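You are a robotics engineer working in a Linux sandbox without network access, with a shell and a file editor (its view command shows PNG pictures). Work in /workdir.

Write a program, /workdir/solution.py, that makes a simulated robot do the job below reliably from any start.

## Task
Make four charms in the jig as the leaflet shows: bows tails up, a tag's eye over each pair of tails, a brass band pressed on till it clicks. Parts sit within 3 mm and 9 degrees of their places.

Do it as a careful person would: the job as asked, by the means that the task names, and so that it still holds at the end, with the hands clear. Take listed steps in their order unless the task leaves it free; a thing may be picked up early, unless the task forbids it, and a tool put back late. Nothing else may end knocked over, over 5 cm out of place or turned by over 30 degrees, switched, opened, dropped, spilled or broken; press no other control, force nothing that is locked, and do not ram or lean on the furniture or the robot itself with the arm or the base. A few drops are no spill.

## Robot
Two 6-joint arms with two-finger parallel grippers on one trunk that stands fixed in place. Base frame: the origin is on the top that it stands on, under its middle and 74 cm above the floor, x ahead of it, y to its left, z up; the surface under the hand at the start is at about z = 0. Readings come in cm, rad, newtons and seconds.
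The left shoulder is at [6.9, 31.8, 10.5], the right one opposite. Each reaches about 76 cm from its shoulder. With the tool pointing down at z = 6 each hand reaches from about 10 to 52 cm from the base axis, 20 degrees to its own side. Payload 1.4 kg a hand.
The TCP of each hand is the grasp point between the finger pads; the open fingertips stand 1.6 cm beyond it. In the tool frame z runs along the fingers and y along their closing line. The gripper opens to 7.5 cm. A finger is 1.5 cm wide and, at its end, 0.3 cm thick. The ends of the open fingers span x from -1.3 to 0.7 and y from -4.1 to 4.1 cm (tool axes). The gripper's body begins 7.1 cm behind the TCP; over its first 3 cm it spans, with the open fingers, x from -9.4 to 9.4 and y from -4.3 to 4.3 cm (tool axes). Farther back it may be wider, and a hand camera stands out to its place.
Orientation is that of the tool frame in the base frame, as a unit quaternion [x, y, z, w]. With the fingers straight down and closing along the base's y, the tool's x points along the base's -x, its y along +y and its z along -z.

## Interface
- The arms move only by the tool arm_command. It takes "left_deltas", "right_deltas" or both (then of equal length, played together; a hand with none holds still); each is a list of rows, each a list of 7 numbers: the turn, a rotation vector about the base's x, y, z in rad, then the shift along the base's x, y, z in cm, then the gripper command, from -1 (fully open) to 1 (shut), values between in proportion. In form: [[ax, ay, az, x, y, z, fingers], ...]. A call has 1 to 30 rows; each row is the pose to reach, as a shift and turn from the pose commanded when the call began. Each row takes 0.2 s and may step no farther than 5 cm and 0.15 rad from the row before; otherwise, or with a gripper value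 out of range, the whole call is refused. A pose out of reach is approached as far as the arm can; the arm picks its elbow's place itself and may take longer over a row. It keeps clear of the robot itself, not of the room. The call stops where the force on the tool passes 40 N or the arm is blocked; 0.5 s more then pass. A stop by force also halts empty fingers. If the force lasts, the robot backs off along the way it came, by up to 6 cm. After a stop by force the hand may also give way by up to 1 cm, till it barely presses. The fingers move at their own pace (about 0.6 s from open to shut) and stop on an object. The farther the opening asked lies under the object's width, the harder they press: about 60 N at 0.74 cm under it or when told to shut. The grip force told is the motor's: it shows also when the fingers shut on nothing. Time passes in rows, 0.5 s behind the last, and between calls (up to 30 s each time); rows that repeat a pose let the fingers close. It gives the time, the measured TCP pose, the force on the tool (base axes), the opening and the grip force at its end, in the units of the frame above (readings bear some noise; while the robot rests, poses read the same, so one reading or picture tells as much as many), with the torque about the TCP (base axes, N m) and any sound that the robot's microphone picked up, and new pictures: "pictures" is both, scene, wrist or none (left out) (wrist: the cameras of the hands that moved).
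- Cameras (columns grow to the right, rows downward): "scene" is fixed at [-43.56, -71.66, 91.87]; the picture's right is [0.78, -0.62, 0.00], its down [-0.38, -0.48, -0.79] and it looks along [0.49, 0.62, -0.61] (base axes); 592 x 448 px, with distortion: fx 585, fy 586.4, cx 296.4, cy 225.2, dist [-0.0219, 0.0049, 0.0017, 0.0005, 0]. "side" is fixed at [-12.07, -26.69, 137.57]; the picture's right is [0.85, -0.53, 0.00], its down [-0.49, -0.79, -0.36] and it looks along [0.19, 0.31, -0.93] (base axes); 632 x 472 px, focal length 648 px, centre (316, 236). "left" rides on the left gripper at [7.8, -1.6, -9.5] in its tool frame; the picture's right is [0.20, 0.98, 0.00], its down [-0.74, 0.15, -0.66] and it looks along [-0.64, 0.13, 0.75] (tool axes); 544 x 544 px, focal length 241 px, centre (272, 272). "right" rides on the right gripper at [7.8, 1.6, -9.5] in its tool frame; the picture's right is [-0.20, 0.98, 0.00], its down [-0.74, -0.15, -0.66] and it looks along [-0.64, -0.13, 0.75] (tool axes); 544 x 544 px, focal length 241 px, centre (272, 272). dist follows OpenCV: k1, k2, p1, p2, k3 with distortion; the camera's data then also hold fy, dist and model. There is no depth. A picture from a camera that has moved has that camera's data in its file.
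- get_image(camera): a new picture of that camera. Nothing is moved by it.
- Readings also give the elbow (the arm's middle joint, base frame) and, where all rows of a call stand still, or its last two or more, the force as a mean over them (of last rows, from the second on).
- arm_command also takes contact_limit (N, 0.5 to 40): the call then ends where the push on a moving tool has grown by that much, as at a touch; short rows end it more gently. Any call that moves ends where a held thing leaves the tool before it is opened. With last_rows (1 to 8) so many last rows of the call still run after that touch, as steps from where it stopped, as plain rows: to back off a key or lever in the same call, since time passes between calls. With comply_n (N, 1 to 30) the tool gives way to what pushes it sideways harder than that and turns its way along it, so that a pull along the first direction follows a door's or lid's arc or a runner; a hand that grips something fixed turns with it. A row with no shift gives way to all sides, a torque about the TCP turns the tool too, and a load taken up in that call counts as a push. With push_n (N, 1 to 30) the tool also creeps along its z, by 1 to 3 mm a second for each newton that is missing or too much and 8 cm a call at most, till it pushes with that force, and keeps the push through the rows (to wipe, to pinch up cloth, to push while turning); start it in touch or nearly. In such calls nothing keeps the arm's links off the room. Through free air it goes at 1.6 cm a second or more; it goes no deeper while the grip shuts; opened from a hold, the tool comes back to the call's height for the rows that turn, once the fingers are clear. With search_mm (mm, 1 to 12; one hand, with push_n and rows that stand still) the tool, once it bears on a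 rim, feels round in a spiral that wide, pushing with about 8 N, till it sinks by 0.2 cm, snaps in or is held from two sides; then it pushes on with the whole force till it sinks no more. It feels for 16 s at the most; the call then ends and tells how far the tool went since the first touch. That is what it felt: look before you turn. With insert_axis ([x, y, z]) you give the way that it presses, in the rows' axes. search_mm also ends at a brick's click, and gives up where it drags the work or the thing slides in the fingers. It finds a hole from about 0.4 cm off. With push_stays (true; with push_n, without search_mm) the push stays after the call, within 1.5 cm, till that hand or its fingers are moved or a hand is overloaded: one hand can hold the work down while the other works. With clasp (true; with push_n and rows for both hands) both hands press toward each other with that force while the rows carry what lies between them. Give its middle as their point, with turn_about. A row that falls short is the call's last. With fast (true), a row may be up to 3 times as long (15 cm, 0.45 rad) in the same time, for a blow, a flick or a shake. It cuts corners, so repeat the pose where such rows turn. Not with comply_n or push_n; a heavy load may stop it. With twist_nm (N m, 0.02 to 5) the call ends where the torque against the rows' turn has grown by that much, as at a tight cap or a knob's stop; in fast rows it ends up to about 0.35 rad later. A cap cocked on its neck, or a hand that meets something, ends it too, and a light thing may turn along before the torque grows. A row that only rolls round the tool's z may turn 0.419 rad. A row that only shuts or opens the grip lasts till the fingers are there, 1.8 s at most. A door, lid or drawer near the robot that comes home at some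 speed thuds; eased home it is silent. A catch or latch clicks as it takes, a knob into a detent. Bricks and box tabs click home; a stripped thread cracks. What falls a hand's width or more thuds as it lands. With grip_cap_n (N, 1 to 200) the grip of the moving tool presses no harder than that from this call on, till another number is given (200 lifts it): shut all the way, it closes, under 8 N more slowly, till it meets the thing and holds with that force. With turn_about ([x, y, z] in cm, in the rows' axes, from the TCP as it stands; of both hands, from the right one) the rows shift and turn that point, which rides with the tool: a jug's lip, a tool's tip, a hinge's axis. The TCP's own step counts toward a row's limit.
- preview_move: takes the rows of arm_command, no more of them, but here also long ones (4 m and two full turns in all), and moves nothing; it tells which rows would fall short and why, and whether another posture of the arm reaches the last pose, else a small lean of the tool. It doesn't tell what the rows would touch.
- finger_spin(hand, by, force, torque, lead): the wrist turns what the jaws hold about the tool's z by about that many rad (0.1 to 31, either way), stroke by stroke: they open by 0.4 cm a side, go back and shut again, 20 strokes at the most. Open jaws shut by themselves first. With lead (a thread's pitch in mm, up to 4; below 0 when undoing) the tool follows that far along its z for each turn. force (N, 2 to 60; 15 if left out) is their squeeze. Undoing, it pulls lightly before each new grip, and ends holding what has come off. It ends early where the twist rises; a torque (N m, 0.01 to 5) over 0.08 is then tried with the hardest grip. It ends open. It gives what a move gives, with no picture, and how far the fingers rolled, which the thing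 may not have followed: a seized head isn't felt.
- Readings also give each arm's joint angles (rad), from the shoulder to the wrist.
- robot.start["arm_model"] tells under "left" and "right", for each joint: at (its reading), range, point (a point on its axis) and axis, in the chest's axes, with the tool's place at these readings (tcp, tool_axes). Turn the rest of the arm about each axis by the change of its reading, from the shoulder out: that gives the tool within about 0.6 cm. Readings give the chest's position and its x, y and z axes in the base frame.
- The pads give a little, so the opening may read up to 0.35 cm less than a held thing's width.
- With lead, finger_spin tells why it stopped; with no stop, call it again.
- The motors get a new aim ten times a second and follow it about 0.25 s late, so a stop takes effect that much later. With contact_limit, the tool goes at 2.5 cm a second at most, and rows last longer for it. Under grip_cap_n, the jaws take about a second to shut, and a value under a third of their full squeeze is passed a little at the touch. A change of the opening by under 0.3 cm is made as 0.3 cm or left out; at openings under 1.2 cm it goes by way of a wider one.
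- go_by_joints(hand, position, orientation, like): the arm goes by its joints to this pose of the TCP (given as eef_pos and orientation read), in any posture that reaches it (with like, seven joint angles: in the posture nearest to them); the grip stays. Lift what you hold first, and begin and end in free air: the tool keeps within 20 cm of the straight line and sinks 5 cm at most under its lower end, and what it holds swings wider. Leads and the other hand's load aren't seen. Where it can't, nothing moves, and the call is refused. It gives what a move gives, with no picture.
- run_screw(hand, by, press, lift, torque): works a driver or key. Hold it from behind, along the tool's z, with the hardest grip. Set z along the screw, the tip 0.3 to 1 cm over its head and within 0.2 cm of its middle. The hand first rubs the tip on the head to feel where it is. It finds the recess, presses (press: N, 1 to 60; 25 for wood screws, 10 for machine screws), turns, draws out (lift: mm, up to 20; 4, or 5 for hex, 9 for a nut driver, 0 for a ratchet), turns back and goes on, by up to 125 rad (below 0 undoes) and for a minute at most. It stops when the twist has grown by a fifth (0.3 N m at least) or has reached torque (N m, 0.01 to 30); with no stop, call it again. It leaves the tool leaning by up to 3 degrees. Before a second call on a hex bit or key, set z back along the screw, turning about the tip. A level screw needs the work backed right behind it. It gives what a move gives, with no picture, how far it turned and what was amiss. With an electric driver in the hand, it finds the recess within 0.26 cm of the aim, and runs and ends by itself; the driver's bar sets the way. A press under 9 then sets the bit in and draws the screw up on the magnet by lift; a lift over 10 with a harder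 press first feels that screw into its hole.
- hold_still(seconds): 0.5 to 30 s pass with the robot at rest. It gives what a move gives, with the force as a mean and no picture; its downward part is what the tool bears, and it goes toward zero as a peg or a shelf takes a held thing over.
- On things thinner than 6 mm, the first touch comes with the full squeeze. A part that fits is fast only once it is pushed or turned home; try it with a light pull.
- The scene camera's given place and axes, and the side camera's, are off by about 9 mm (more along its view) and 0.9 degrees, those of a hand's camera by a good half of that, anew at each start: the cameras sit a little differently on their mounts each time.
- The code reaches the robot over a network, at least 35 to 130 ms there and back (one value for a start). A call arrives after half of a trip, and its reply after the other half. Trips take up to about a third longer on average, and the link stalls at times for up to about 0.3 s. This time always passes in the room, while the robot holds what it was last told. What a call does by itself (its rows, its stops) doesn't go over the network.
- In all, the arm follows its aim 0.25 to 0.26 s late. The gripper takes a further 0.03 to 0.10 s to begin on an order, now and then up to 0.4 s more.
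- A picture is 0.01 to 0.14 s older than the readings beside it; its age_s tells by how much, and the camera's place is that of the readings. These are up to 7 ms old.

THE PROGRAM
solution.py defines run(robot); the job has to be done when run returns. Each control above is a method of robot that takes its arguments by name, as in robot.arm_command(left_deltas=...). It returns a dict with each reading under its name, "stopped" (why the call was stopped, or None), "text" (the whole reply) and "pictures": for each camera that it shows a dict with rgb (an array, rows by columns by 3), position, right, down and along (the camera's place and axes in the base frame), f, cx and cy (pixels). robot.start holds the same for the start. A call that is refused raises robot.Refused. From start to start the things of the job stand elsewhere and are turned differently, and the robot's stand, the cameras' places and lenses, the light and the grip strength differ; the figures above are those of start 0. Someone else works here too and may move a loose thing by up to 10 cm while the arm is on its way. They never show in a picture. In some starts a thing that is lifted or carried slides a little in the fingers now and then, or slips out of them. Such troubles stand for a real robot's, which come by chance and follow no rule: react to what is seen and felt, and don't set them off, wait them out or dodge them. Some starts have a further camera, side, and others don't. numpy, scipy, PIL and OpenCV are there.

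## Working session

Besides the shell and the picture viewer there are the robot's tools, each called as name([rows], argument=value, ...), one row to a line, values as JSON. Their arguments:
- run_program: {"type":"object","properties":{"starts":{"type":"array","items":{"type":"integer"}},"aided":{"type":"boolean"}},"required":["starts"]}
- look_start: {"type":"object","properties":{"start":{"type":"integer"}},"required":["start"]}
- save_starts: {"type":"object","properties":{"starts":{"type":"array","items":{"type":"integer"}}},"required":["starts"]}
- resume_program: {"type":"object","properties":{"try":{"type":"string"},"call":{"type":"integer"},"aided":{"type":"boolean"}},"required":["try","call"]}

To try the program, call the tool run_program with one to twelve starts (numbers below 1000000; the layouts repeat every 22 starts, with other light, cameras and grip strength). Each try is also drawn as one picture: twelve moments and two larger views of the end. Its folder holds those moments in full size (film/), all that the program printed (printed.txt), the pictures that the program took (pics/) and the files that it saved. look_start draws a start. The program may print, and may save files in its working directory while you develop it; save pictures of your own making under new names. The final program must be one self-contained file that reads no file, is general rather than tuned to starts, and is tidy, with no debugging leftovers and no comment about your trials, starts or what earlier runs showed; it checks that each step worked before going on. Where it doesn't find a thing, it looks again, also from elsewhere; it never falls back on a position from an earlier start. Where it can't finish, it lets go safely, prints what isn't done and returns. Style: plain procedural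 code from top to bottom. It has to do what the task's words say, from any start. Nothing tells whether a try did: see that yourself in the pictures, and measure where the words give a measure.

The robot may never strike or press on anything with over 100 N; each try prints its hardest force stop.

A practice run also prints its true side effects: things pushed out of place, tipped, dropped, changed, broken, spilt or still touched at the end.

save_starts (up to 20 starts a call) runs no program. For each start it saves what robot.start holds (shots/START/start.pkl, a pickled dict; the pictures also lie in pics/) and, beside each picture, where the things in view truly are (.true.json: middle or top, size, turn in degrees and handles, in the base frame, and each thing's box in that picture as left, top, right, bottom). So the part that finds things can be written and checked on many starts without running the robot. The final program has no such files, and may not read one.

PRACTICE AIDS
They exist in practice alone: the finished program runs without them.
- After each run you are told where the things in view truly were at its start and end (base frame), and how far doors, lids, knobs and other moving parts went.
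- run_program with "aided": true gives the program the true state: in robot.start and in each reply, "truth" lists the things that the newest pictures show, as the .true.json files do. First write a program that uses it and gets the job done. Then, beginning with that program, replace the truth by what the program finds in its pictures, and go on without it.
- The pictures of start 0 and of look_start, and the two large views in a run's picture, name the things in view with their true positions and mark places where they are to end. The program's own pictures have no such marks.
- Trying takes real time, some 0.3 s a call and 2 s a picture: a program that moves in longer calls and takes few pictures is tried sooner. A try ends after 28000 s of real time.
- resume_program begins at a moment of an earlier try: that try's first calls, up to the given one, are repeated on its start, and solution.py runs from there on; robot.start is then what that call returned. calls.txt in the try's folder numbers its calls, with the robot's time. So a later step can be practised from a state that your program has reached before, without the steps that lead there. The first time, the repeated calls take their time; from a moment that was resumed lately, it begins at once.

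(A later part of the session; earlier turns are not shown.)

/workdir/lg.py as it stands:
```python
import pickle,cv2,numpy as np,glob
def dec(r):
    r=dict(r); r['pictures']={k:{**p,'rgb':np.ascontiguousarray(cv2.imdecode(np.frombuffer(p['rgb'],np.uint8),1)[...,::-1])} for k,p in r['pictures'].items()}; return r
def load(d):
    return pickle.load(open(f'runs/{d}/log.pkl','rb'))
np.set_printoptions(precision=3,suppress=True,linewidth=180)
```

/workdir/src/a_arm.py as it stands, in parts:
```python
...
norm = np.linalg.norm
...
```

```bash
cd /workdir && cat > evt.py <<'E'
# things that moved while no hand was near, and moves inside the hand
import sys
from lg import *
from scipy.spatial.transform import Rotation as R
for d in sys.argv[1:]:
    L=load(d); print('==',d,len(L)); last={}; inh={}
    for k,(m,kw,r) in enumerate(L):
        if 'truth' not in r or 'left_eef_pos' not in r: continue
        tr=r['truth']; tr=tr if isinstance(tr,list) else tr.get('things',tr)
        for t in tr:
            n=t['name']; c=np.array(t.get('centre',t.get('top')))
            held=[h for h in('left','right') if np.linalg.norm(c-r[h+'_eef_pos'])<4 and r[h+'_finger_force']>3]
            if n in last:
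                k0,c0,held0,near0,t0=last[n]
                if not held and not held0 and np.linalg.norm(c-c0)>0.45: print(' ',k0,'->',k,n,c0,c,'near' if near0 else '',t.get('yaw'),t.get('tilt'))
                if held0 and not held and r[held0[0]+'_finger_gap']<0.1: print(' ',k0,'->',k,n,'FELL',c0,c,t.get('yaw'),t.get('tilt'))
            near=any(np.linalg.norm(c-r[h+'_eef_pos'])<5 for h in('left','right'))
            last[n]=(k,c,held,near,t)
E
python3 - <<'E'
from lg import *
L=load('010_start5'); print(L[8][2]['truth'][:3])
E
python3 evt.py 010_start{1,2,3,4,5,6,7,8,9,11,12,13} 009_start0
```

```text
[{'name': 'stiff-tailed bow', 'centre': [24.5, 36.1, 2.8], 'size': [4.6, 0.8, 4.0], 'yaw': -65.0, 'tilt': 0, 'foot_top_z': [0.8, 4.8]}, {'name': 'blank tag', 'centre': [22.7, -18.8, 2.0], 'size': [5.2, 1.8, 0.3], 'yaw': -21.0, 'tilt': 0, 'foot_top_z': [1.8, 2.1]}, {'name': 'stiff-tailed bow', 'centre': [27.5, 29.6, 2.8], 'size': [4.6, 0.8, 4.0], 'yaw': -65.0, 'tilt': 0, 'foot_top_z': [0.8, 4.8]}]
== 010_start1 265
  0 -> 0 stiff-tailed bow [13.5 44.7  2.8] [15.4 37.8  2.8]  -74.0 0
  0 -> 0 blank tag [ 19.8 -11.    2. ] [ 21.1 -15.2   2. ]  17.0 0
  0 -> 0 stiff-tailed bow [15.4 37.8  2.8] [19.6 46.5  2.8]  -74.0 0
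  0 -> 0 blank tag [ 21.1 -15.2   2. ] [ 22.5 -19.4   2. ]  17.0 0
  0 -> 0 stiff-tailed bow [19.6 46.5  2.8] [21.6 39.5  2.8]  -74.0 0
  0 -> 0 blank tag [ 22.5 -19.4   2. ] [ 23.8 -23.6   2. ]  17.0 0
  0 -> 0 brass crimp band [39.2 -9.4  0.5] [34.7 10.6  0.5]  48.0 0
  0 -> 0 brass crimp band [34.7 10.6  0.5] [33.3 15.7  0.5]  -9.0 0
  0 -> 1 stiff-tailed bow [21.6 39.5  2.8] [13.5 44.7  2.8]  -74.0 0
  0 -> 1 blank tag [ 23.8 -23.6   2. ] [ 19.8 -11.    2. ]  17.0 0
  1 -> 1 stiff-tailed bow [13.5 44.7  2.8] [15.4 37.8  2.8]  -74.0 0
  1 -> 1 blank tag [ 19.8 -11.    2. ] [ 21.1 -15.2   2. ]  17.0 0
  1 -> 1 stiff-tailed bow [15.4 37.8  2.8] [19.6 46.5  2.8]  -74.0 0
  1 -> 1 blank tag [ 21.1 -15.2   2. ] [ 22.5 -19.4   2. ]  17.0 0
  1 -> 1 stiff-tailed bow [19.6 46.5  2.8] [21.6 39.5  2.8]  -74.0 0
  1 -> 1 blank tag [ 22.5 -19.4   2. ] [ 23.8 -23.6   2. ]  17.0 0
  0 -> 1 brass crimp band [33.3 15.7  0.5] [39.2 -9.4  0.5]  -51.0 0
  1 -> 1 brass crimp band [39.2 -9.4  0.5] [34.7 10.6  0.5]  48.0 0
  1 -> 1 brass crimp band [34.7 10.6  0.5] [33.3 15.7  0.5]  -9.0 0
  1 -> 2 stiff-tailed bow [21.6 39.5  2.8] [13.5 44.7  2.8]  -74.0 0
  1 -> 2 blank tag [ 23.8 -23.6   2. ] [ 19.8 -11.    2. ]  17.0 0
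  2 -> 2 stiff-tailed bow [13.5 44.7  2.8] [15.4 37.8  2.8]  -74.0 0
  2 -> 2 blank tag [ 19.8 -11.    2. ] [ 21.1 -15.2   2. ]  17.0 0
  2 -> 2 stiff-tailed bow [15.4 37.8  2.8] [19.6 46.5  2.8]  -74.0 0
  2 -> 2 blank tag [ 21.1 -15.2   2. ] [ 22.5 -19.4   2. ]  17.0 0
  2 -> 2 stiff-tailed bow [19.6 46.5  2.8] [21.6 39.5  2.8]  -74.0 0
  2 -> 2 blank tag [ 22.5 -19.4   2. ] [ 23.8 -23.6   2. ]  17.0 0
  1 -> 2 brass crimp band [33.3 15.7  0.5] [39.2 -9.4  0.5]  -51.0 0
  2 -> 2 brass crimp band [39.2 -9.4  0.5] [34.7 10.6  0.5]  48.0 0
  2 -> 2 brass crimp band [34.7 10.6  0.5] [33.3 15.7  0.5]  -9.0 0
  2 -> 3 stiff-tailed bow [21.6 39.5  2.8] [13.5 44.7  2.8]  -74.0 0
  2 -> 3 blank tag [ 23.8 -23.6   2. ] [ 19.8 -11.    2. ]  17.0 0
  3 -> 3 stiff-tailed bow [13.5 44.7  2.8] [15.4 37.8  2.8]  -74.0 0
  3 -> 3 blank tag [ 19.8 -11.    2. ] [ 21.1 -15.2   2. ]  17.0 0
  3 -> 3 stiff-tailed bow [15.4 37.8  2.8] [19.6 46.5  2.8]  -74.0 0
  3 -> 3 blank tag [ 21.1 -15.2   2. ] [ 22.5 -19.4   2. ]  17.0 0
  3 -> 3 stiff-tailed bow [19.6 46.5  2.8] [21.6 39.5  2.8]  -74.0 0
  3 -> 3 blank tag [ 22.5 -19.4   2. ] [ 23.8 -23.6   2. ]  17.0 0
  2 -> 3 brass crimp band [33.3 15.7  0.5] [15.2 27.   0.5]  -25.0 0
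  3 -> 3 brass crimp band [15.2 27.   0.5] [39.2 -9.4  0.5]  -51.0 0
  3 -> 3 brass crimp band [39.2 -9.4  0.5] [34.7 10.6  0.5]  48.0 0
  3 -> 3 brass crimp band [34.7 10.6  0.5] [33.3 15.7  0.5]  -9.0 0
  3 -> 4 stiff-tailed bow [21.6 39.5  2.8] [13.5 44.7  2.8]  -74.0 0
  3 -> 4 blank tag [ 23.8 -23.6   2. ] [ 19.8 -11.    2. ]  17.0 0
  4 -> 4 stiff-tailed bow [13.5 44.7  2.8] [15.4 37.8  2.8]  -74.0 0
  4 -> 4 blank tag [ 19.8 -11.    2. ] [ 21.1 -15.2   2. ]  17.0 0
  4 -> 4 stiff-tailed bow [15.4 37.8  2.8] [19.6 46.5  2.8]  -74.0 0
  4 -> 4 blank tag [ 21.1 -15.2   2. ] [ 22.5 -19.4   2. ]  17.0 0
  4 -> 4 stiff-tailed bow [19.6 46.5  2.8] [21.6 39.5  2.8]  -74.0 0
  4 -> 4 blank tag [ 22.5 -19.4   2. ] [ 23.8 -23.6   2. ]  17.0 0
  3 -> 4 brass crimp band [33.3 15.7  0.5] [15.2 27.   0.5]  -25.0 0
  4 -> 4 brass crimp band [15.2 27.   0.5] [39.2 -9.4  0.5]  -51.0 0
  4 -> 4 brass crimp band [39.2 -9.4  0.5] [34.7 10.6  0.5]  48.0 0
  4 -> 4 brass crimp band [34.7 10.6  0.5] [33.3 15.7  0.5]  -9.0 0
  4 -> 5 stiff-tailed bow [21.6 39.5  2.8] [13.5 44.7  2.8]  -74.0 0
  4 -> 5 blank tag [ 23.8 -23.6   2. ] [ 19.8 -11.    2. ]  17.0 0
  5 -> 5 stiff-tailed bow [13.5 44.7  2.8] [15.4 37.8  2.8]  -74.0 0
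  5 -> 5 blank tag [ 19.8 -11.    2. ] [ 21.1 -15.2   2. ]  17.0 0
  5 -> 5 stiff-tailed bow [15.4 37.8  2.8] [19.6 46.5  2.8]  -74.0 0
  5 -> 5 blank tag [ 21.1 -15.2   2. ] [ 22.5 -19.4   2. ]  17.0 0
  5 -> 5 stiff-tailed bow [19.6 46.5  2.8] [21.6 39.5  2.8]  -74.0 0
  5 -> 5 blank tag [ 22.5 -19.4   2. ] [ 23.8 -23.6   2. ]  17.0 0
  4 -> 5 brass crimp band [33.3 15.7  0.5] [39.2 -9.4  0.5]  -51.0 0
  5 -> 5 brass crimp band [39.2 -9.4  0.5] [34.7 10.6  0.5]  48.0 0
  5 -> 5 brass crimp band [34.7 10.6  0.5] [33.3 15.7  0.5]  -9.0 0
  5 -> 6 stiff-tailed bow [21.6 39.5  2.8] [13.5 44.7  2.8]  -74.0 0
  5 -> 6 blank tag [ 23.8 -23.6   2. ] [ 19.8 -11.    2. ]  17.0 0
  6 -> 6 stiff-tailed bow [13.5 44.7  2.8] [15.4 37.8  2.8]  -74.0 0
  6 -> 6 blank tag [ 19.8 -11.    2. ] [ 21.1 -15.2   2. ]  17.0 0
  6 -> 6 stiff-tailed bow [15.4 37.8  2.8] [19.6 46.5  2.8]  -74.0 0
  6 -> 6 blank tag [ 21.1 -15.2   2. ] [ 22.5 -19.4   2. ]  17.0 0
  6 -> 6 stiff-tailed bow [19.6 46.5  2.8] [21.6 39.5  2.8]  -74.0 0
  6 -> 6 blank tag [ 22.5 -19.4   2. ] [ 23.8 -23.6   2. ]  17.0 0
  5 -> 6 brass crimp band [33.3 15.7  0.5] [39.2 -9.4  0.5]  -51.0 0
  6 -> 6 brass crimp band [39.2 -9.4  0.5] [34.7 10.6  0.5]  48.0 0
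  6 -> 6 brass crimp band [34.7 10.6  0.5] [33.3 15.7  0.5]  -9.0 0
  6 -> 7 stiff-tailed bow [21.6 39.5  2.8] [13.5 44.7  2.8]  -74.0 0
  6 -> 7 blank tag [ 23.8 -23.6   2. ] [ 19.8 -11.    2. ]  17.0 0
  7 -> 7 stiff-tailed bow [13.5 44.7  2.8] [15.4 37.8  2.8]  -74.0 0
  7 -> 7 blank tag [ 19.8 -11.    2. ] [ 21.1 -15.2   2. ]  17.0 0
  7 -> 7 stiff-tailed bow [15.4 37.8  2.8] [19.6 46.5  2.8]  -74.0 0
  7 -> 7 blank tag [ 21.1 -15.2   2. ] [ 22.5 -19.4   2. ]  17.0 0
  7 -> 7 stiff-tailed bow [19.6 46.5  2.8] [21.6 39.5  2.8]  -74.0 0
  7 -> 7 blank tag [ 22.5 -19.4   2. ] [ 23.8 -23.6   2. ]  17.0 0
  6 -> 7 brass crimp band [33.3 15.7  0.5] [39.2 -9.4  0.5]  -51.0 0
  7 -> 7 brass crimp band [39.2 -9.4  0.5] [34.7 10.6  0.5]  48.0 0
  7 -> 8 stiff-tailed bow [21.6 39.5  2.8] [13.5 44.7  2.8]  -74.0 0
  7 -> 8 blank tag [ 23.8 -23.6   2. ] [ 19.8 -11.    2. ]  17.0 0
  8 -> 8 stiff-tailed bow [13.5 44.7  2.8] [15.4 37.8  2.8]  -74.0 0
  8 -> 8 blank tag [ 19.8 -11.    2. ] [ 21.1 -15.2   2. ]  17.0 0
  8 -> 8 stiff-tailed bow [15.4 37.8  2.8] [19.6 46.5  2.8]  -74.0 0
  8 -> 8 blank tag [ 21.1 -15.2   2. ] [ 22.5 -19.4   2. ]  17.0 0
  8 -> 8 stiff-tailed bow [19.6 46.5  2.8] [21.6 39.5  2.8]  -74.0 0
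  8 -> 8 blank tag [ 22.5 -19.4   2. ] [ 23.8 -23.6   2. ]  17.0 0
  8 -> 9 stiff-tailed bow [21.6 39.5  2.8] [13.5 44.7  2.8]  -74.0 0
  8 -> 9 blank tag [ 23.8 -23.6   2. ] [ 19.8 -11.    2. ]  17.0 0
  9 -> 9 stiff-tailed bow [13.5 44.7  2.8] [15.4 37.8  2.8]  -74.0 0
  9 -> 9 blank tag [ 19.8 -11.    2. ] [ 21.1 -15.2   2. ]  17.0 0
  9 -> 9 stiff-tailed bow [15.4 37.8  2.8] [19.6 46.5  2.8]  -74.0 0
  9 -> 9 blank tag [ 21.1 -15.2   2. ] [ 22.5 -19.4   2. ]  17.0 0
  9 -> 9 stiff-tailed bow [19.6 46.5  2.8] [21.6 39.5  2.8]  -74.0 0
  9 -> 9 blank tag [ 22.5 -19.4   2. ] [ 23.8 -23.6   2. ]  17.0 0
  9 -> 10 stiff-tailed bow [21.6 39.5  2.8] [13.5 44.7  2.8]  -74.0 0
  9 -> 10 blank tag [ 23.8 -23.6   2. ] [ 19.8 -11.    2. ]  17.0 0
  10 -> 10 stiff-tailed bow [13.5 44.7  2.8] [15.4 37.8  2.8]  -74.0 0
  10 -> 10 blank tag [ 19.8 -11.    2. ] [ 21.1 -15.2   2. ]  17.0 0
  10 -> 10 stiff-tailed bow [15.4 37.8  2.8] [19.6 46.5  2.8]  -74.0 0
  10 -> 10 blank tag [ 21.1 -15.2   2. ] [ 22.5 -19.4   2. ]  17.0 0
  10 -> 10 stiff-tailed bow [19.6 46.5  2.8] [21.6 39.5  2.8]  -74.0 0
  10 -> 10 blank tag [ 22.5 -19.4   2. ] [ 23.8 -23.6   2. ]  17.0 0
  10 -> 11 stiff-tailed bow [21.6 39.5  2.8] [13.5 44.7  2.8]  -74.0 0
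  10 -> 11 blank tag [ 23.8 -23.6   2. ] [ 19.8 -11.    2. ]  17.0 0
  11 -> 11 stiff-tailed bow [13.5 44.7  2.8] [15.4 37.8  2.8]  -74.0 0
  11 -> 11 blank tag [ 19.8 -11.    2. ] [ 21.1 -15.2   2. ]  17.0 0
  11 -> 11 stiff-tailed bow [15.4 37.8  2.8] [19.6 46.5  2.8]  -74.0 0
  11 -> 11 blank tag [ 21.1 -15.2   2. ] [ 22.5 -19.4   2. ]  17.0 0
  11 -> 11 stiff-tailed bow [19.6 46.5  2.8] [21.6 39.5  2.8]  -74.0 0
  11 -> 11 blank tag [ 22.5 -19.4   2. ] [ 23.8 -23.6   2. ]  17.0 0
  11 -> 12 stiff-tailed bow [21.6 39.5  2.8] [13.5 44.7  2.8]  -74.0 0
  11 -> 12 blank tag [ 23.8 -23.6   2. ] [ 19.8 -11.    2. ]  17.0 0
  12 -> 12 stiff-tailed bow [13.5 44.7  2.8] [15.4 37.8  2.8]  -74.0 0
  12 -> 12 blank tag [ 19.8 -11.    2. ] [ 21.1 -15.2   2. ]  17.0 0
  12 -> 12 stiff-tailed bow [15.4 37.8  2.8] [19.6 46.5  2.8]  -74.0 0
  12 -> 12 blank tag [ 21.1 -15.2   2. ] [ 22.5 -19.4   2. ]  17.0 0
  12 -> 12 stiff-tailed bow [19.6 46.5  2.8] [21.6 39.5  2.8]  -74.0 0
  12 -> 12 blank tag [ 22.5 -19.4   2. ] [ 23.8 -23.6   2. ]  17.0 0
  12 -> 13 stiff-tailed bow [21.6 39.5  2.8] [13.5 44.7  2.8]  -74.0 0
  12 -> 13 blank tag [ 23.8 -23.6   2. ] [ 19.8 -11.    2. ]  17.0 0
  13 -> 13 stiff-tailed bow [13.5 44.7  2.8] [15.4 37.8  2.8]  -74.0 0
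  13 -> 13 blank tag [ 19.8 -11.    2. ] [ 21.1 -15.2   2. ]  17.0 0
  13 -> 13 stiff-tailed bow [15.4 37.8  2.8] [19.6 46.5  2.8]  -74.0 0
  13 -> 13 blank tag [ 21.1 -15.2   2. ] [ 22.5 -19.4   2. ]  17.0 0
  13 -> 13 stiff-tailed bow [19.6 46.5  2.8] [21.6 39.5  2.8] near -74.0 0
  13 -> 13 blank tag [ 22.5 -19.4   2. ] [ 23.8 -23.6   2. ]  17.0 0
  13 -> 14 stiff-tailed bow [21.6 39.5  2.8] [13.5 44.7  2.8]  -74.0 0
  13 -> 14 blank tag [ 23.8 -23.6   2. ] [ 19.8 -11.    2. ]  17.0 0
  14 -> 14 stiff-tailed bow [13.5 44.7  2.8] [15.4 37.8  2.8]  -74.0 0
  14 -> 14 blank tag [ 19.8 -11.    2. ] [ 21.1 -15.2   2. ]  17.0 0
  14 -> 14 stiff-tailed bow [15.4 37.8  2.8] [19.6 46.5  2.8]  -74.0 0
  14 -> 14 blank tag [ 21.1 -15.2   2. ] [ 22.5 -19.4   2. ]  17.0 0
  14 -> 14 stiff-tailed bow [19.6 46.5  2.8] [21.6 39.5  2.8] near -74.0 0
  14 -> 14 blank tag [ 22.5 -19.4   2. ] [ 23.8 -23.6   2. ]  17.0 0
  14 -> 15 stiff-tailed bow [21.6 39.5  2.8] [13.5 44.7  2.8]  -74.0 0
  14 -> 15 blank tag [ 23.8 -23.6   2. ] [ 19.8 -11.    2. ]  17.0 0
  15 -> 15 stiff-tailed bow [13.5 44.7  2.8] [15.4 37.8  2.8]  -74.0 0
  15 -> 15 blank tag [ 19.8 -11.    2. ] [ 21.1 -15.2   2. ]  17.0 0
  15 -> 15 blank tag [ 21.1 -15.2   2. ] [ 22.5 -19.4   2. ]  17.0 0
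  15 -> 15 blank tag [ 22.5 -19.4   2. ] [ 23.8 -23.6   2. ]  17.0 0
  15 -> 16 stiff-tailed bow [21.6 39.5  2.8] [13.5 44.7  2.8]  -74.0 0
  15 -> 16 blank tag [ 23.8 -23.6   2. ] [ 19.8 -11.    2. ]  17.0 0
  16 -> 16 stiff-tailed bow [13.5 44.7  2.8] [15.4 37.8  2.8]  -74.0 0
  16 -> 16 blank tag [ 19.8 -11.    2. ] [ 21.1 -15.2   2. ]  17.0 0
  16 -> 16 blank tag [ 21.1 -15.2   2. ] [ 22.5 -19.4   2. ]  17.0 0
  16 -> 16 blank tag [ 22.5 -19.4   2. ] [ 23.8 -23.6   2. ]  17.0 0
  16 -> 17 stiff-tailed bow [21.6 39.5  2.8] [13.5 44.7  2.8]  -74.0 0
  16 -> 17 blank tag [ 23.8 -23.6   2. ] [ 19.8 -11.    2. ]  17.0 0
  17 -> 17 stiff-tailed bow [13.5 44.7  2.8] [15.4 37.8  2.8]  -74.0 0
  17 -> 17 blank tag [ 19.8 -11.    2. ] [ 21.1 -15.2   2. ]  17.0 0
  17 -> 17 blank tag [ 21.1 -15.2   2. ] [ 22.5 -19.4   2. ]  17.0 0
  17 -> 17 blank tag [ 22.5 -19.4   2. ] [ 23.8 -23.6   2. ]  17.0 0
  17 -> 18 stiff-tailed bow [21.6 39.5  2.8] [13.5 44.7  2.8]  -74.0 0
  17 -> 18 blank tag [ 23.8 -23.6   2. ] [ 19.8 -11.    2. ]  17.0 0
  18 -> 18 stiff-tailed bow [13.5 44.7  2.8] [15.4 37.8  2.8]  -74.0 0
  18 -> 18 blank tag [ 19.8 -11.    2. ] [ 21.1 -15.2   2. ]  17.0 0
  18 -> 18 blank tag [ 21.1 -15.2   2. ] [ 22.5 -19.4   2. ]  17.0 0
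  18 -> 18 blank tag [ 22.5 -19.4   2. ] [ 23.8 -23.6   2. ]  17.0 0
  17 -> 18 brass crimp band [34.7 10.6  0.5] [15.2 27.   0.5]  -25.0 0
  18 -> 18 brass crimp band [15.2 27.   0.5] [34.7 10.6  0.5]  48.0 0
  18 -> 18 brass crimp band [34.7 10.6  0.5] [33.3 15.7  0.5]  -9.0 0
  18 -> 19 stiff-tailed bow [21.6 39.5  2.8] [13.5 44.7  2.8]  -74.0 0
  18 -> 19 blank tag [ 23.8 -23.6   2. ] [ 19.8 -11.    2. ]  17.0 0
  19 -> 19 stiff-tailed bow [13.5 44.7  2.8] [15.4 37.8  2.8]  -74.0 0
  19 -> 19 blank tag [ 19.8 -11.    2. ] [ 21.1 -15.2   2. ]  17.0 0
  19 -> 19 blank tag [ 21.1 -15.2   2. ] [ 22.5 -19.4   2. ]  17.0 0
  19 -> 19 blank tag [ 22.5 -19.4   2. ] [ 23.8 -23.6   2. ]  17.0 0
  18 -> 19 brass crimp band [33.3 15.7  0.5] [34.7 10.6  0.5]  48.0 0
  19 -> 19 brass crimp band [34.7 10.6  0.5] [33.3 15.7  0.5]  -9.0 0
  19 -> 20 stiff-tailed bow [21.6 39.5  2.8] [13.5 44.7  2.8]  -74.0 0
  19 -> 20 blank tag [ 23.8 -23.6   2. ] [ 19.8 -11.    2. ]  17.0 0
  20 -> 20 stiff-tailed bow [13.5 44.7  2.8] [15.4 37.8  2.8]  -74.0 0
  20 -> 20 blank tag [ 19.8 -11.    2. ] [ 21.1 -15.2   2. ]  17.0 0
  20 -> 20 blank tag [ 21.1 -15.2   2. ] [ 22.5 -19.4   2. ]  17.0 0
  20 -> 20 blank tag [ 22.5 -19.4   2. ] [ 23.8 -23.6   2. ]  17.0 0
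  19 -> 20 brass crimp band [33.3 15.7  0.5] [34.7 10.6  0.5]  48.0 0
  20 -> 20 brass crimp band [34.7 10.6  0.5] [33.3 15.7  0.5]  -9.0 0
  20 -> 21 stiff-tailed bow [21.6 39.5  2.8] [13.5 44.7  2.8]  -74.0 0
  20 -> 21 blank tag [ 23.8 -23.6   2. ] [ 19.8 -11.    2. ]  17.0 0
  21 -> 21 stiff-tailed bow [13.5 44.7  2.8] [15.4 37.8  2.8]  -74.0 0
  21 -> 21 blank tag [ 19.8 -11.    2. ] [ 21.1 -15.2   2. ]  17.0 0
  21 -> 21 blank tag [ 21.1 -15.2   2. ] [ 22.5 -19.4   2. ]  17.0 0
  21 -> 21 blank tag [ 22.5 -19.4   2. ] [ 23.8 -23.6   2. ]  17.0 0
  20 -> 21 brass crimp band [33.3 15.7  0.5] [34.7 10.6  0.5]  48.0 0
  21 -> 21 brass crimp band [34.7 10.6  0.5] [33.3 15.7  0.5]  -9.0 0
  21 -> 22 stiff-tailed bow [21.6 39.5  2.8] [13.5 44.7  2.8]  -74.0 0
  21 -> 22 blank tag [ 23.8 -23.6   2. ] [ 19.8 -11.    2. ]  17.0 0
  22 -> 22 stiff-tailed bow [13.5 44.7  2.8] [15.4 37.8  2.8]  -74.0 0
  22 -> 22 blank tag [ 19.8 -11.    2. ] [ 21.1 -15.2   2. ]  17.0 0
  22 -> 22 blank tag [ 21.1 -15.2   2. ] [ 22.5 -19.4   2. ]  17.0 0
  22 -> 22 blank tag [ 22.5 -19.4   2. ] [ 23.8 -23.6   2. ]  17.0 0
  21 -> 22 brass crimp band [33.3 15.7  0.5] [34.7 10.6  0.5]  48.0 0
  22 -> 22 brass crimp band [34.7 10.6  0.5] [33.3 15.7  0.5]  -9.0 0
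  22 -> 23 stiff-tailed bow [21.6 39.5  2.8] [13.5 44.7  2.8]  -74.0 0
  22 -> 23 blank tag [ 23.8 -23.6   2. ] [ 19.8 -11.    2. ]  17.0 0
  23 -> 23 stiff-tailed bow [13.5 44.7  2.8] [15.4 37.8  2.8]  -74.0 0
  23 -> 23 blank tag [ 19.8 -11.    2. ] [ 21.1 -15.2   2. ]  17.0 0
  23 -> 23 blank tag [ 21.1 -15.2   2. ] [ 22.5 -19.4   2. ]  17.0 0
  23 -> 23 blank tag [ 22.5 -19.4   2. ] [ 23.8 -23.6   2. ]  17.0 0
  22 -> 23 brass crimp band [33.3 15.7  0.5] [34.7 10.6  0.5]  48.0 0
  23 -> 23 brass crimp band [34.7 10.6  0.5] [33.3 15.7  0.5]  -9.0 0
  23 -> 24 stiff-tailed bow [21.6 39.5  2.8] [13.5 44.7  2.8]  -74.0 0
  23 -> 24 blank tag [ 23.8 -23.6   2. ] [ 19.8 -11.    2. ]  17.0 0
  24 -> 24 stiff-tailed bow [13.5 44.7  2.8] [15.4 37.8  2.8]  -74.0 0
< truncated lines 215-20141 >
... 19.0 0
  153 -> 153 brass crimp band [39.4 14.2  0.5] [37.3  3.7  0.5]  178.0 0
  153 -> 154 stiff-tailed bow [25.  39.9  2.8] [15.5 41.3  2.8]  -50.0 0
  153 -> 154 blank tag [ 10.6 -15.7   2. ] [17.6 -4.5  2. ]  -32.0 0
  154 -> 154 stiff-tailed bow [15.5 41.3  2.8] [20.  35.8  2.8]  -50.0 0
  154 -> 154 blank tag [17.6 -4.5  2. ] [15.3 -8.3  2. ]  -32.0 0
  154 -> 154 blank tag [15.3 -8.3  2. ] [ 12.9 -12.    2. ]  -32.0 0
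  154 -> 154 blank tag [ 12.9 -12.    2. ] [ 10.6 -15.7   2. ]  -32.0 0
  153 -> 154 brass crimp band [37.3  3.7  0.5] [33.8 -7.3  0.5]  39.0 0
  154 -> 154 brass crimp band [33.8 -7.3  0.5] [26.2 -7.4  1.3]  -97.0 0
  154 -> 154 brass crimp band [26.2 -7.4  1.3] [39.4 14.2  0.5]  19.0 0
  154 -> 154 brass crimp band [39.4 14.2  0.5] [37.3  3.7  0.5]  178.0 0
  154 -> 155 stiff-tailed bow [25.  39.9  2.8] [15.5 41.3  2.8]  -50.0 0
  154 -> 155 blank tag [ 10.6 -15.7   2. ] [17.6 -4.5  2. ]  -32.0 0
  155 -> 155 stiff-tailed bow [15.5 41.3  2.8] [20.  35.8  2.8]  -50.0 0
  155 -> 155 blank tag [17.6 -4.5  2. ] [15.3 -8.3  2. ]  -32.0 0
  155 -> 155 blank tag [15.3 -8.3  2. ] [ 12.9 -12.    2. ]  -32.0 0
  155 -> 155 blank tag [ 12.9 -12.    2. ] [ 10.6 -15.7   2. ]  -32.0 0
  154 -> 155 brass crimp band [37.3  3.7  0.5] [33.8 -7.3  0.5]  39.0 0
  155 -> 155 brass crimp band [33.8 -7.3  0.5] [26.2 -7.4  1.3]  -97.0 0
  155 -> 155 brass crimp band [26.2 -7.4  1.3] [39.4 14.2  0.5]  19.0 0
  155 -> 155 brass crimp band [39.4 14.2  0.5] [37.3  3.7  0.5]  178.0 0
  155 -> 156 stiff-tailed bow [25.  39.9  2.8] [15.5 41.3  2.8]  -50.0 0
  155 -> 156 blank tag [ 10.6 -15.7   2. ] [17.6 -4.5  2. ]  -32.0 0
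  156 -> 156 stiff-tailed bow [15.5 41.3  2.8] [20.  35.8  2.8]  -50.0 0
  156 -> 156 blank tag [17.6 -4.5  2. ] [15.3 -8.3  2. ]  -32.0 0
  156 -> 156 blank tag [15.3 -8.3  2. ] [ 12.9 -12.    2. ]  -32.0 0
  156 -> 156 blank tag [ 12.9 -12.    2. ] [ 10.6 -15.7   2. ]  -32.0 0
  155 -> 156 brass crimp band [37.3  3.7  0.5] [33.8 -7.3  0.5]  39.0 0
  156 -> 156 brass crimp band [33.8 -7.3  0.5] [26.2 -7.4  1.3]  -97.0 0
  156 -> 156 brass crimp band [26.2 -7.4  1.3] [39.4 14.2  0.5]  19.0 0
  156 -> 156 brass crimp band [39.4 14.2  0.5] [37.3  3.7  0.5]  178.0 0
  156 -> 157 stiff-tailed bow [25.  39.9  2.8] [15.5 41.3  2.8]  -50.0 0
  156 -> 157 blank tag [ 10.6 -15.7   2. ] [17.6 -4.5  2. ]  -32.0 0
  157 -> 157 stiff-tailed bow [15.5 41.3  2.8] [20.  35.8  2.8]  -50.0 0
  157 -> 157 blank tag [17.6 -4.5  2. ] [15.3 -8.3  2. ]  -32.0 0
  157 -> 157 stiff-tailed bow [20.  35.8  2.8] [20.5 45.4  2.8]  -50.0 0
  157 -> 157 blank tag [15.3 -8.3  2. ] [ 12.9 -12.    2. ]  -32.0 0
  157 -> 157 stiff-tailed bow [20.5 45.4  2.8] [25.  39.9  2.8] near -50.0 0
  157 -> 157 blank tag [ 12.9 -12.    2. ] [ 10.6 -15.7   2. ]  -32.0 0
  156 -> 157 brass crimp band [37.3  3.7  0.5] [33.8 -7.3  0.5]  39.0 0
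  157 -> 157 brass crimp band [33.8 -7.3  0.5] [26.2 -7.4  1.3]  -97.0 0
  157 -> 157 brass crimp band [26.2 -7.4  1.3] [39.4 14.2  0.5]  19.0 0
  157 -> 157 brass crimp band [39.4 14.2  0.5] [37.3  3.7  0.5]  178.0 0
  157 -> 158 stiff-tailed bow [25.  39.9  2.8] [15.5 41.3  2.8]  -50.0 0
  157 -> 158 blank tag [ 10.6 -15.7   2. ] [17.6 -4.5  2. ]  -32.0 0
  158 -> 158 stiff-tailed bow [15.5 41.3  2.8] [20.  35.8  2.8]  -50.0 0
  158 -> 158 blank tag [17.6 -4.5  2. ] [15.3 -8.3  2. ]  -32.0 0
  158 -> 158 stiff-tailed bow [20.  35.8  2.8] [20.5 45.4  2.8]  -50.0 0
  158 -> 158 blank tag [15.3 -8.3  2. ] [ 12.9 -12.    2. ]  -32.0 0
  158 -> 158 stiff-tailed bow [20.5 45.4  2.8] [25.  39.9  2.8]  -50.0 0
  158 -> 158 blank tag [ 12.9 -12.    2. ] [ 10.6 -15.7   2. ]  -32.0 0
  157 -> 158 brass crimp band [37.3  3.7  0.5] [33.8 -7.3  0.5]  39.0 0
  158 -> 158 brass crimp band [33.8 -7.3  0.5] [26.2 -7.4  1.3]  -97.0 0
  158 -> 158 brass crimp band [26.2 -7.4  1.3] [39.4 14.2  0.5]  19.0 0
  158 -> 158 brass crimp band [39.4 14.2  0.5] [37.3  3.7  0.5]  178.0 0
  158 -> 159 stiff-tailed bow [25.  39.9  2.8] [15.5 41.3  2.8]  -50.0 0
  158 -> 159 blank tag [ 10.6 -15.7   2. ] [17.6 -4.5  2. ]  -32.0 0
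  159 -> 159 stiff-tailed bow [15.5 41.3  2.8] [20.  35.8  2.8]  -50.0 0
  159 -> 159 blank tag [17.6 -4.5  2. ] [15.3 -8.3  2. ]  -32.0 0
  159 -> 159 stiff-tailed bow [20.  35.8  2.8] [20.5 45.4  2.8]  -50.0 0
  159 -> 159 blank tag [15.3 -8.3  2. ] [ 12.9 -12.    2. ]  -32.0 0
  159 -> 159 stiff-tailed bow [20.5 45.4  2.8] [25.  39.9  2.8]  -50.0 0
  159 -> 159 blank tag [ 12.9 -12.    2. ] [ 10.6 -15.7   2. ]  -32.0 0
  158 -> 159 brass crimp band [37.3  3.7  0.5] [33.8 -7.3  0.5]  39.0 0
  159 -> 159 brass crimp band [33.8 -7.3  0.5] [26.2 -7.4  1.3]  -97.0 0
  159 -> 159 brass crimp band [26.2 -7.4  1.3] [39.4 14.2  0.5]  19.0 0
  159 -> 159 brass crimp band [39.4 14.2  0.5] [37.3  3.7  0.5]  178.0 0
  159 -> 160 stiff-tailed bow [25.  39.9  2.8] [15.5 41.3  2.8]  -50.0 0
  159 -> 160 blank tag [ 10.6 -15.7   2. ] [17.6 -4.5  2. ]  -32.0 0
  160 -> 160 stiff-tailed bow [15.5 41.3  2.8] [20.  35.8  2.8]  -50.0 0
  160 -> 160 blank tag [17.6 -4.5  2. ] [15.3 -8.3  2. ]  -32.0 0
  160 -> 160 stiff-tailed bow [20.  35.8  2.8] [20.5 45.4  2.8] near -50.0 0
  160 -> 160 blank tag [15.3 -8.3  2. ] [ 12.9 -12.    2. ]  -32.0 0
  160 -> 160 stiff-tailed bow [20.5 45.4  2.8] [25.  39.9  2.8]  -50.0 0
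  160 -> 160 blank tag [ 12.9 -12.    2. ] [ 10.6 -15.7   2. ]  -32.0 0
  159 -> 160 brass crimp band [37.3  3.7  0.5] [33.8 -7.3  0.5]  39.0 0
  160 -> 160 brass crimp band [33.8 -7.3  0.5] [26.2 -7.4  1.3]  -97.0 0
  160 -> 160 brass crimp band [26.2 -7.4  1.3] [39.4 14.2  0.5]  19.0 0
  160 -> 160 brass crimp band [39.4 14.2  0.5] [37.3  3.7  0.5]  178.0 0
  160 -> 161 stiff-tailed bow [25.  39.9  2.8] [15.5 41.3  2.8]  -50.0 0
  160 -> 161 blank tag [ 10.6 -15.7   2. ] [17.6 -4.5  2. ]  -32.0 0
  161 -> 161 stiff-tailed bow [15.5 41.3  2.8] [20.  35.8  2.8]  -50.0 0
  161 -> 161 blank tag [17.6 -4.5  2. ] [15.3 -8.3  2. ]  -32.0 0
  161 -> 161 stiff-tailed bow [20.  35.8  2.8] [20.5 45.4  2.8] near -50.0 0
  161 -> 161 blank tag [15.3 -8.3  2. ] [ 12.9 -12.    2. ]  -32.0 0
  161 -> 161 stiff-tailed bow [20.5 45.4  2.8] [25.  39.9  2.8]  -50.0 0
  161 -> 161 blank tag [ 12.9 -12.    2. ] [ 10.6 -15.7   2. ]  -32.0 0
  160 -> 161 brass crimp band [37.3  3.7  0.5] [33.8 -7.3  0.5]  39.0 0
  161 -> 161 brass crimp band [33.8 -7.3  0.5] [26.2 -7.4  1.3]  -97.0 0
  161 -> 161 brass crimp band [26.2 -7.4  1.3] [39.4 14.2  0.5]  19.0 0
  161 -> 161 brass crimp band [39.4 14.2  0.5] [37.3  3.7  0.5]  178.0 0
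  161 -> 162 stiff-tailed bow [25.  39.9  2.8] [15.5 41.3  2.8]  -50.0 0
  161 -> 162 blank tag [ 10.6 -15.7   2. ] [17.6 -4.5  2. ]  -32.0 0
  162 -> 162 stiff-tailed bow [15.5 41.3  2.8] [20.  35.8  2.8]  -50.0 0
  162 -> 162 blank tag [17.6 -4.5  2. ] [15.3 -8.3  2. ]  -32.0 0
  162 -> 162 stiff-tailed bow [20.  35.8  2.8] [20.5 45.4  2.8] near -50.0 0
  162 -> 162 blank tag [15.3 -8.3  2. ] [ 12.9 -12.    2. ]  -32.0 0
  162 -> 162 stiff-tailed bow [20.5 45.4  2.8] [25.  39.9  2.8]  -50.0 0
  162 -> 162 blank tag [ 12.9 -12.    2. ] [ 10.6 -15.7   2. ]  -32.0 0
  161 -> 162 brass crimp band [37.3  3.7  0.5] [33.8 -7.3  0.5]  39.0 0
  162 -> 162 brass crimp band [33.8 -7.3  0.5] [26.2 -7.4  1.3]  -97.0 0
  162 -> 162 brass crimp band [26.2 -7.4  1.3] [39.4 14.2  0.5]  19.0 0
  162 -> 162 brass crimp band [39.4 14.2  0.5] [37.3  3.7  0.5]  178.0 0
  162 -> 163 stiff-tailed bow [25.  39.9  2.8] [15.5 41.3  2.8]  -50.0 0
  162 -> 163 blank tag [ 10.6 -15.7   2. ] [17.6 -4.5  2. ]  -32.0 0
  163 -> 163 stiff-tailed bow [15.5 41.3  2.8] [20.  35.8  2.8]  -50.0 0
  163 -> 163 blank tag [17.6 -4.5  2. ] [15.3 -8.3  2. ]  -32.0 0
  163 -> 163 stiff-tailed bow [20.  35.8  2.8] [20.5 45.4  2.8] near -50.0 0
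  163 -> 163 blank tag [15.3 -8.3  2. ] [ 12.9 -12.    2. ]  -32.0 0
  163 -> 163 stiff-tailed bow [20.5 45.4  2.8] [25.  39.9  2.8]  -50.0 0
  163 -> 163 blank tag [ 12.9 -12.    2. ] [ 10.6 -15.7   2. ]  -32.0 0
  162 -> 163 brass crimp band [37.3  3.7  0.5] [33.8 -7.3  0.5]  39.0 0
  163 -> 163 brass crimp band [33.8 -7.3  0.5] [26.2 -7.4  1.3]  -97.0 0
  163 -> 163 brass crimp band [26.2 -7.4  1.3] [39.4 14.2  0.5]  19.0 0
  163 -> 163 brass crimp band [39.4 14.2  0.5] [37.3  3.7  0.5]  178.0 0
  163 -> 164 stiff-tailed bow [25.  39.9  2.8] [15.5 41.3  2.8]  -50.0 0
  163 -> 164 blank tag [ 10.6 -15.7   2. ] [17.6 -4.5  2. ]  -32.0 0
  164 -> 164 blank tag [17.6 -4.5  2. ] [15.3 -8.3  2. ]  -32.0 0
  164 -> 164 blank tag [15.3 -8.3  2. ] [ 12.9 -12.    2. ]  -32.0 0
  164 -> 164 stiff-tailed bow [20.5 45.4  2.8] [25.  39.9  2.8]  -50.0 0
  164 -> 164 blank tag [ 12.9 -12.    2. ] [ 10.6 -15.7   2. ]  -32.0 0
  163 -> 164 brass crimp band [37.3  3.7  0.5] [33.8 -7.3  0.5]  39.0 0
  164 -> 164 brass crimp band [33.8 -7.3  0.5] [26.2 -7.4  1.3]  -97.0 0
  164 -> 164 brass crimp band [26.2 -7.4  1.3] [39.4 14.2  0.5]  19.0 0
  164 -> 164 brass crimp band [39.4 14.2  0.5] [37.3  3.7  0.5]  178.0 0
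  164 -> 165 stiff-tailed bow [25.  39.9  2.8] [15.5 41.3  2.8]  -50.0 0
  164 -> 165 blank tag [ 10.6 -15.7   2. ] [17.6 -4.5  2. ]  -32.0 0
  165 -> 165 blank tag [17.6 -4.5  2. ] [15.3 -8.3  2. ]  -32.0 0
  165 -> 165 blank tag [15.3 -8.3  2. ] [ 12.9 -12.    2. ]  -32.0 0
  165 -> 165 stiff-tailed bow [20.5 45.4  2.8] [25.  39.9  2.8]  -50.0 0
  165 -> 165 blank tag [ 12.9 -12.    2. ] [ 10.6 -15.7   2. ]  -32.0 0
  164 -> 165 brass crimp band [37.3  3.7  0.5] [33.8 -7.3  0.5]  39.0 0
  165 -> 165 brass crimp band [33.8 -7.3  0.5] [26.2 -7.4  1.3]  -97.0 0
  165 -> 165 brass crimp band [26.2 -7.4  1.3] [39.4 14.2  0.5]  19.0 0
  165 -> 165 brass crimp band [39.4 14.2  0.5] [37.3  3.7  0.5]  178.0 0
  165 -> 166 stiff-tailed bow [25.  39.9  2.8] [15.5 41.3  2.8]  -50.0 0
  165 -> 166 blank tag [ 10.6 -15.7   2. ] [17.6 -4.5  2. ]  -32.0 0
  166 -> 166 blank tag [17.6 -4.5  2. ] [15.3 -8.3  2. ]  -32.0 0
  166 -> 166 blank tag [15.3 -8.3  2. ] [ 12.9 -12.    2. ]  -32.0 0
  166 -> 166 stiff-tailed bow [20.5 45.4  2.8] [25.  39.9  2.8]  -50.0 0
  166 -> 166 blank tag [ 12.9 -12.    2. ] [ 10.6 -15.7   2. ]  -32.0 0
  165 -> 166 brass crimp band [37.3  3.7  0.5] [33.8 -7.3  0.5]  39.0 0
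  166 -> 166 brass crimp band [33.8 -7.3  0.5] [26.2 -7.4  1.3]  -97.0 0
  166 -> 166 brass crimp band [26.2 -7.4  1.3] [39.4 14.2  0.5]  19.0 0
  166 -> 166 brass crimp band [39.4 14.2  0.5] [37.3  3.7  0.5]  178.0 0
  166 -> 167 stiff-tailed bow [25.  39.9  2.8] [15.5 41.3  2.8]  -50.0 0
  166 -> 167 blank tag [ 10.6 -15.7   2. ] [17.6 -4.5  2. ]  -32.0 0
  167 -> 167 blank tag [17.6 -4.5  2. ] [15.3 -8.3  2. ]  -32.0 0
  167 -> 167 blank tag [15.3 -8.3  2. ] [ 12.9 -12.    2. ]  -32.0 0
  167 -> 167 stiff-tailed bow [20.5 45.4  2.8] [25.  39.9  2.8]  -50.0 0
  167 -> 167 blank tag [ 12.9 -12.    2. ] [ 10.6 -15.7   2. ]  -32.0 0
  166 -> 167 brass crimp band [37.3  3.7  0.5] [33.8 -7.3  0.5]  39.0 0
  167 -> 167 brass crimp band [33.8 -7.3  0.5] [26.2 -7.4  1.3]  -97.0 0
  167 -> 167 brass crimp band [26.2 -7.4  1.3] [39.4 14.2  0.5]  19.0 0
  167 -> 167 brass crimp band [39.4 14.2  0.5] [37.3  3.7  0.5]  178.0 0
  167 -> 168 stiff-tailed bow [25.  39.9  2.8] [15.5 41.3  2.8]  -50.0 0
  167 -> 168 blank tag [ 10.6 -15.7   2. ] [17.6 -4.5  2. ]  -32.0 0
  168 -> 168 blank tag [17.6 -4.5  2. ] [15.3 -8.3  2. ]  -32.0 0
  168 -> 168 blank tag [15.3 -8.3  2. ] [ 12.9 -12.    2. ]  -32.0 0
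  168 -> 168 stiff-tailed bow [20.5 45.4  2.8] [25.  39.9  2.8]  -50.0 0
  168 -> 168 blank tag [ 12.9 -12.    2. ] [ 10.6 -15.7   2. ]  -32.0 0
  167 -> 168 brass crimp band [37.3  3.7  0.5] [33.8 -7.3  0.5]  39.0 0
  168 -> 168 brass crimp band [33.8 -7.3  0.5] [26.2 -7.4  1.3]  -97.0 0
  168 -> 168 brass crimp band [26.2 -7.4  1.3] [39.4 14.2  0.5]  19.0 0
  168 -> 168 brass crimp band [39.4 14.2  0.5] [37.3  3.7  0.5]  178.0 0
  168 -> 169 stiff-tailed bow [25.  39.9  2.8] [15.5 41.3  2.8]  -50.0 0
  168 -> 169 blank tag [ 10.6 -15.7   2. ] [17.6 -4.5  2. ]  -32.0 0
  169 -> 169 blank tag [17.6 -4.5  2. ] [15.3 -8.3  2. ]  -32.0 0
  169 -> 169 blank tag [15.3 -8.3  2. ] [ 12.9 -12.    2. ]  -32.0 0
  169 -> 169 stiff-tailed bow [20.5 45.4  2.8] [25.  39.9  2.8]  -50.0 0
  169 -> 169 blank tag [ 12.9 -12.    2. ] [ 10.6 -15.7   2. ]  -32.0 0
  168 -> 169 brass crimp band [37.3  3.7  0.5] [33.8 -7.3  0.5]  39.0 0
  169 -> 169 brass crimp band [33.8 -7.3  0.5] [26.2 -7.4  1.3]  -97.0 0
  169 -> 169 brass crimp band [26.2 -7.4  1.3] [39.4 14.2  0.5]  19.0 0
  169 -> 169 brass crimp band [39.4 14.2  0.5] [37.3  3.7  0.5]  178.0 0
  169 -> 170 stiff-tailed bow [25.  39.9  2.8] [15.5 41.3  2.8]  -50.0 0
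  169 -> 170 blank tag [ 10.6 -15.7   2. ] [17.6 -4.5  2. ]  -32.0 0
  170 -> 170 blank tag [17.6 -4.5  2. ] [15.3 -8.3  2. ]  -32.0 0
  170 -> 170 blank tag [15.3 -8.3  2. ] [ 12.9 -12.    2. ]  -32.0 0
  170 -> 170 stiff-tailed bow [20.5 45.4  2.8] [25.  39.9  2.8]  -50.0 0
  170 -> 170 blank tag [ 12.9 -12.    2. ] [ 10.6 -15.7   2. ]  -32.0 0
  169 -> 170 brass crimp band [37.3  3.7  0.5] [33.8 -7.3  0.5]  39.0 0
  170 -> 170 brass crimp band [33.8 -7.3  0.5] [26.2 -7.4  1.3]  -97.0 0
  170 -> 170 brass crimp band [26.2 -7.4  1.3] [39.4 14.2  0.5]  19.0 0
  170 -> 170 brass crimp band [39.4 14.2  0.5] [37.3  3.7  0.5]  178.0 0
  170 -> 171 stiff-tailed bow [25.  39.9  2.8] [15.5 41.3  2.8]  -50.0 0
  170 -> 171 blank tag [ 10.6 -15.7   2. ] [17.6 -4.5  2. ]  -32.0 0
  171 -> 171 stiff-tailed bow [15.5 41.3  2.8] [20.1 35.7  2.8]  -48.0 0
  171 -> 171 blank tag [17.6 -4.5  2. ] [15.3 -8.3  2. ]  -32.0 0
  171 -> 171 stiff-tailed bow [20.1 35.7  2.8] [20.5 45.4  2.8] near -50.0 0
  171 -> 171 blank tag [15.3 -8.3  2. ] [ 12.9 -12.    2. ]  -32.0 0
  171 -> 171 stiff-tailed bow [20.5 45.4  2.8] [25.  39.9  2.8]  -50.0 0
  171 -> 171 blank tag [ 12.9 -12.    2. ] [ 10.6 -15.7   2. ]  -32.0 0
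  170 -> 171 brass crimp band [37.3  3.7  0.5] [33.8 -7.3  0.5]  39.0 0
  171 -> 171 brass crimp band [33.8 -7.3  0.5] [26.2 -7.4  1.3]  -97.0 0
  171 -> 171 brass crimp band [26.2 -7.4  1.3] [39.4 14.2  0.5]  19.0 0
  171 -> 171 brass crimp band [39.4 14.2  0.5] [37.3  3.7  0.5]  178.0 0
  171 -> 172 stiff-tailed bow [25.  39.9  2.8] [15.5 41.3  2.8]  -50.0 0
  171 -> 172 blank tag [ 10.6 -15.7   2. ] [17.6 -4.5  2. ]  -32.0 0
  172 -> 172 stiff-tailed bow [15.5 41.3  2.8] [20.1 35.7  2.8]  -49.0 0
  172 -> 172 blank tag [17.6 -4.5  2. ] [15.3 -8.3  2. ]  -32.0 0
  172 -> 172 stiff-tailed bow [20.1 35.7  2.8] [20.5 45.4  2.8]  -50.0 0
  172 -> 172 blank tag [15.3 -8.3  2. ] [ 12.9 -12.    2. ]  -32.0 0
  172 -> 172 stiff-tailed bow [20.5 45.4  2.8] [25.  39.9  2.8]  -50.0 0
  172 -> 172 blank tag [ 12.9 -12.    2. ] [ 10.6 -15.7   2. ]  -32.0 0
  171 -> 172 brass crimp band [37.3  3.7  0.5] [33.8 -7.3  0.5]  39.0 0
  172 -> 172 brass crimp band [33.8 -7.3  0.5] [26.2 -7.4  1.3]  -97.0 0
  172 -> 172 brass crimp band [26.2 -7.4  1.3] [39.4 14.2  0.5]  19.0 0
  172 -> 172 brass crimp band [39.4 14.2  0.5] [37.3  3.7  0.5]  178.0 0
```

```bash
cd /workdir && cat > evt.py <<'E'
# places at which a thing shows up anew while no hand holds it
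import sys
from lg import *
for d in sys.argv[1:]:
    L=load(d); known=[]; out=[]; cnt={}
    for k,(m,kw,r) in enumerate(L):
        if 'truth' not in r or 'left_eef_pos' not in r: continue
        for t in r['truth']:
            n=t['name'].split()[-1]; c=np.array(t.get('centre',t.get('top')))
            if any(np.linalg.norm(c-r[h+'_eef_pos'])<4.5 and r[h+'_finger_force']>3 and r[h+'_finger_gap']>0.05 for h in('left','right')): continue
            if any(a==n and np.linalg.norm(c-b)<0.6 for a,b in known): continue
            known.append((n,c)); cnt[n]=cnt.get(n,0)+1
            near=any(np.linalg.norm(c-r[h+'_eef_pos'])<4.5 for h in('left','right'))
            if cnt[n]>(4 if n in('bow','tag','band') else 1) and not(near and t['tilt']<12 and c[2]>2.5): out.append(f"{k}:{n}{c.tolist()} t{t['tilt']}{' near' if near else ''}")
    print(d,len(L),'; '.join(out[:8]))
E
python3 evt.py 010_start{1,2,3,4,5,6,7,8,9,11,12,13} 009_start0 2>&1 | cut -c1-420 | head -30
```

```text
010_start1 265 238:tag[30.8, 9.9, 0.6] t11
010_start2 11 
010_start3 258 
010_start4 79 70:tag[21.5, -45.0, 2.0] t0; 70:tag[23.1, -49.1, 1.7] t17
010_start5 171 159:tag[18.7, -26.6, 2.0] t0; 168:tag[19.6, -24.2, 2.0] t180
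010_start6 54 
010_start7 54 49:band[33.9, -25.8, 0.5] t0; 49:leaflet[52.9, -11.1, 13.3] t0; 51:leaflet[56.7, -9.6, 13.3] t0; 52:leaflet[60.2, -7.9, 13.3] t0
010_start8 270 182:tag[22.9, 5.9, 3.2] t32 near; 193:tag[22.7, 5.3, 3.1] t21 near; 204:tag[21.3, 5.1, 1.9] t42 near; 230:band[33.5, -2.8, 0.5] t0 near; 233:tag[21.7, 5.2, 2.5] t27 near
010_start9 383 
010_start11 102 
010_start12 30 
010_start13 277 211:tag[21.1, 3.1, 0.2] t0 near; 274:band[20.9, 7.9, 1.4] t90
009_start0 173 
```

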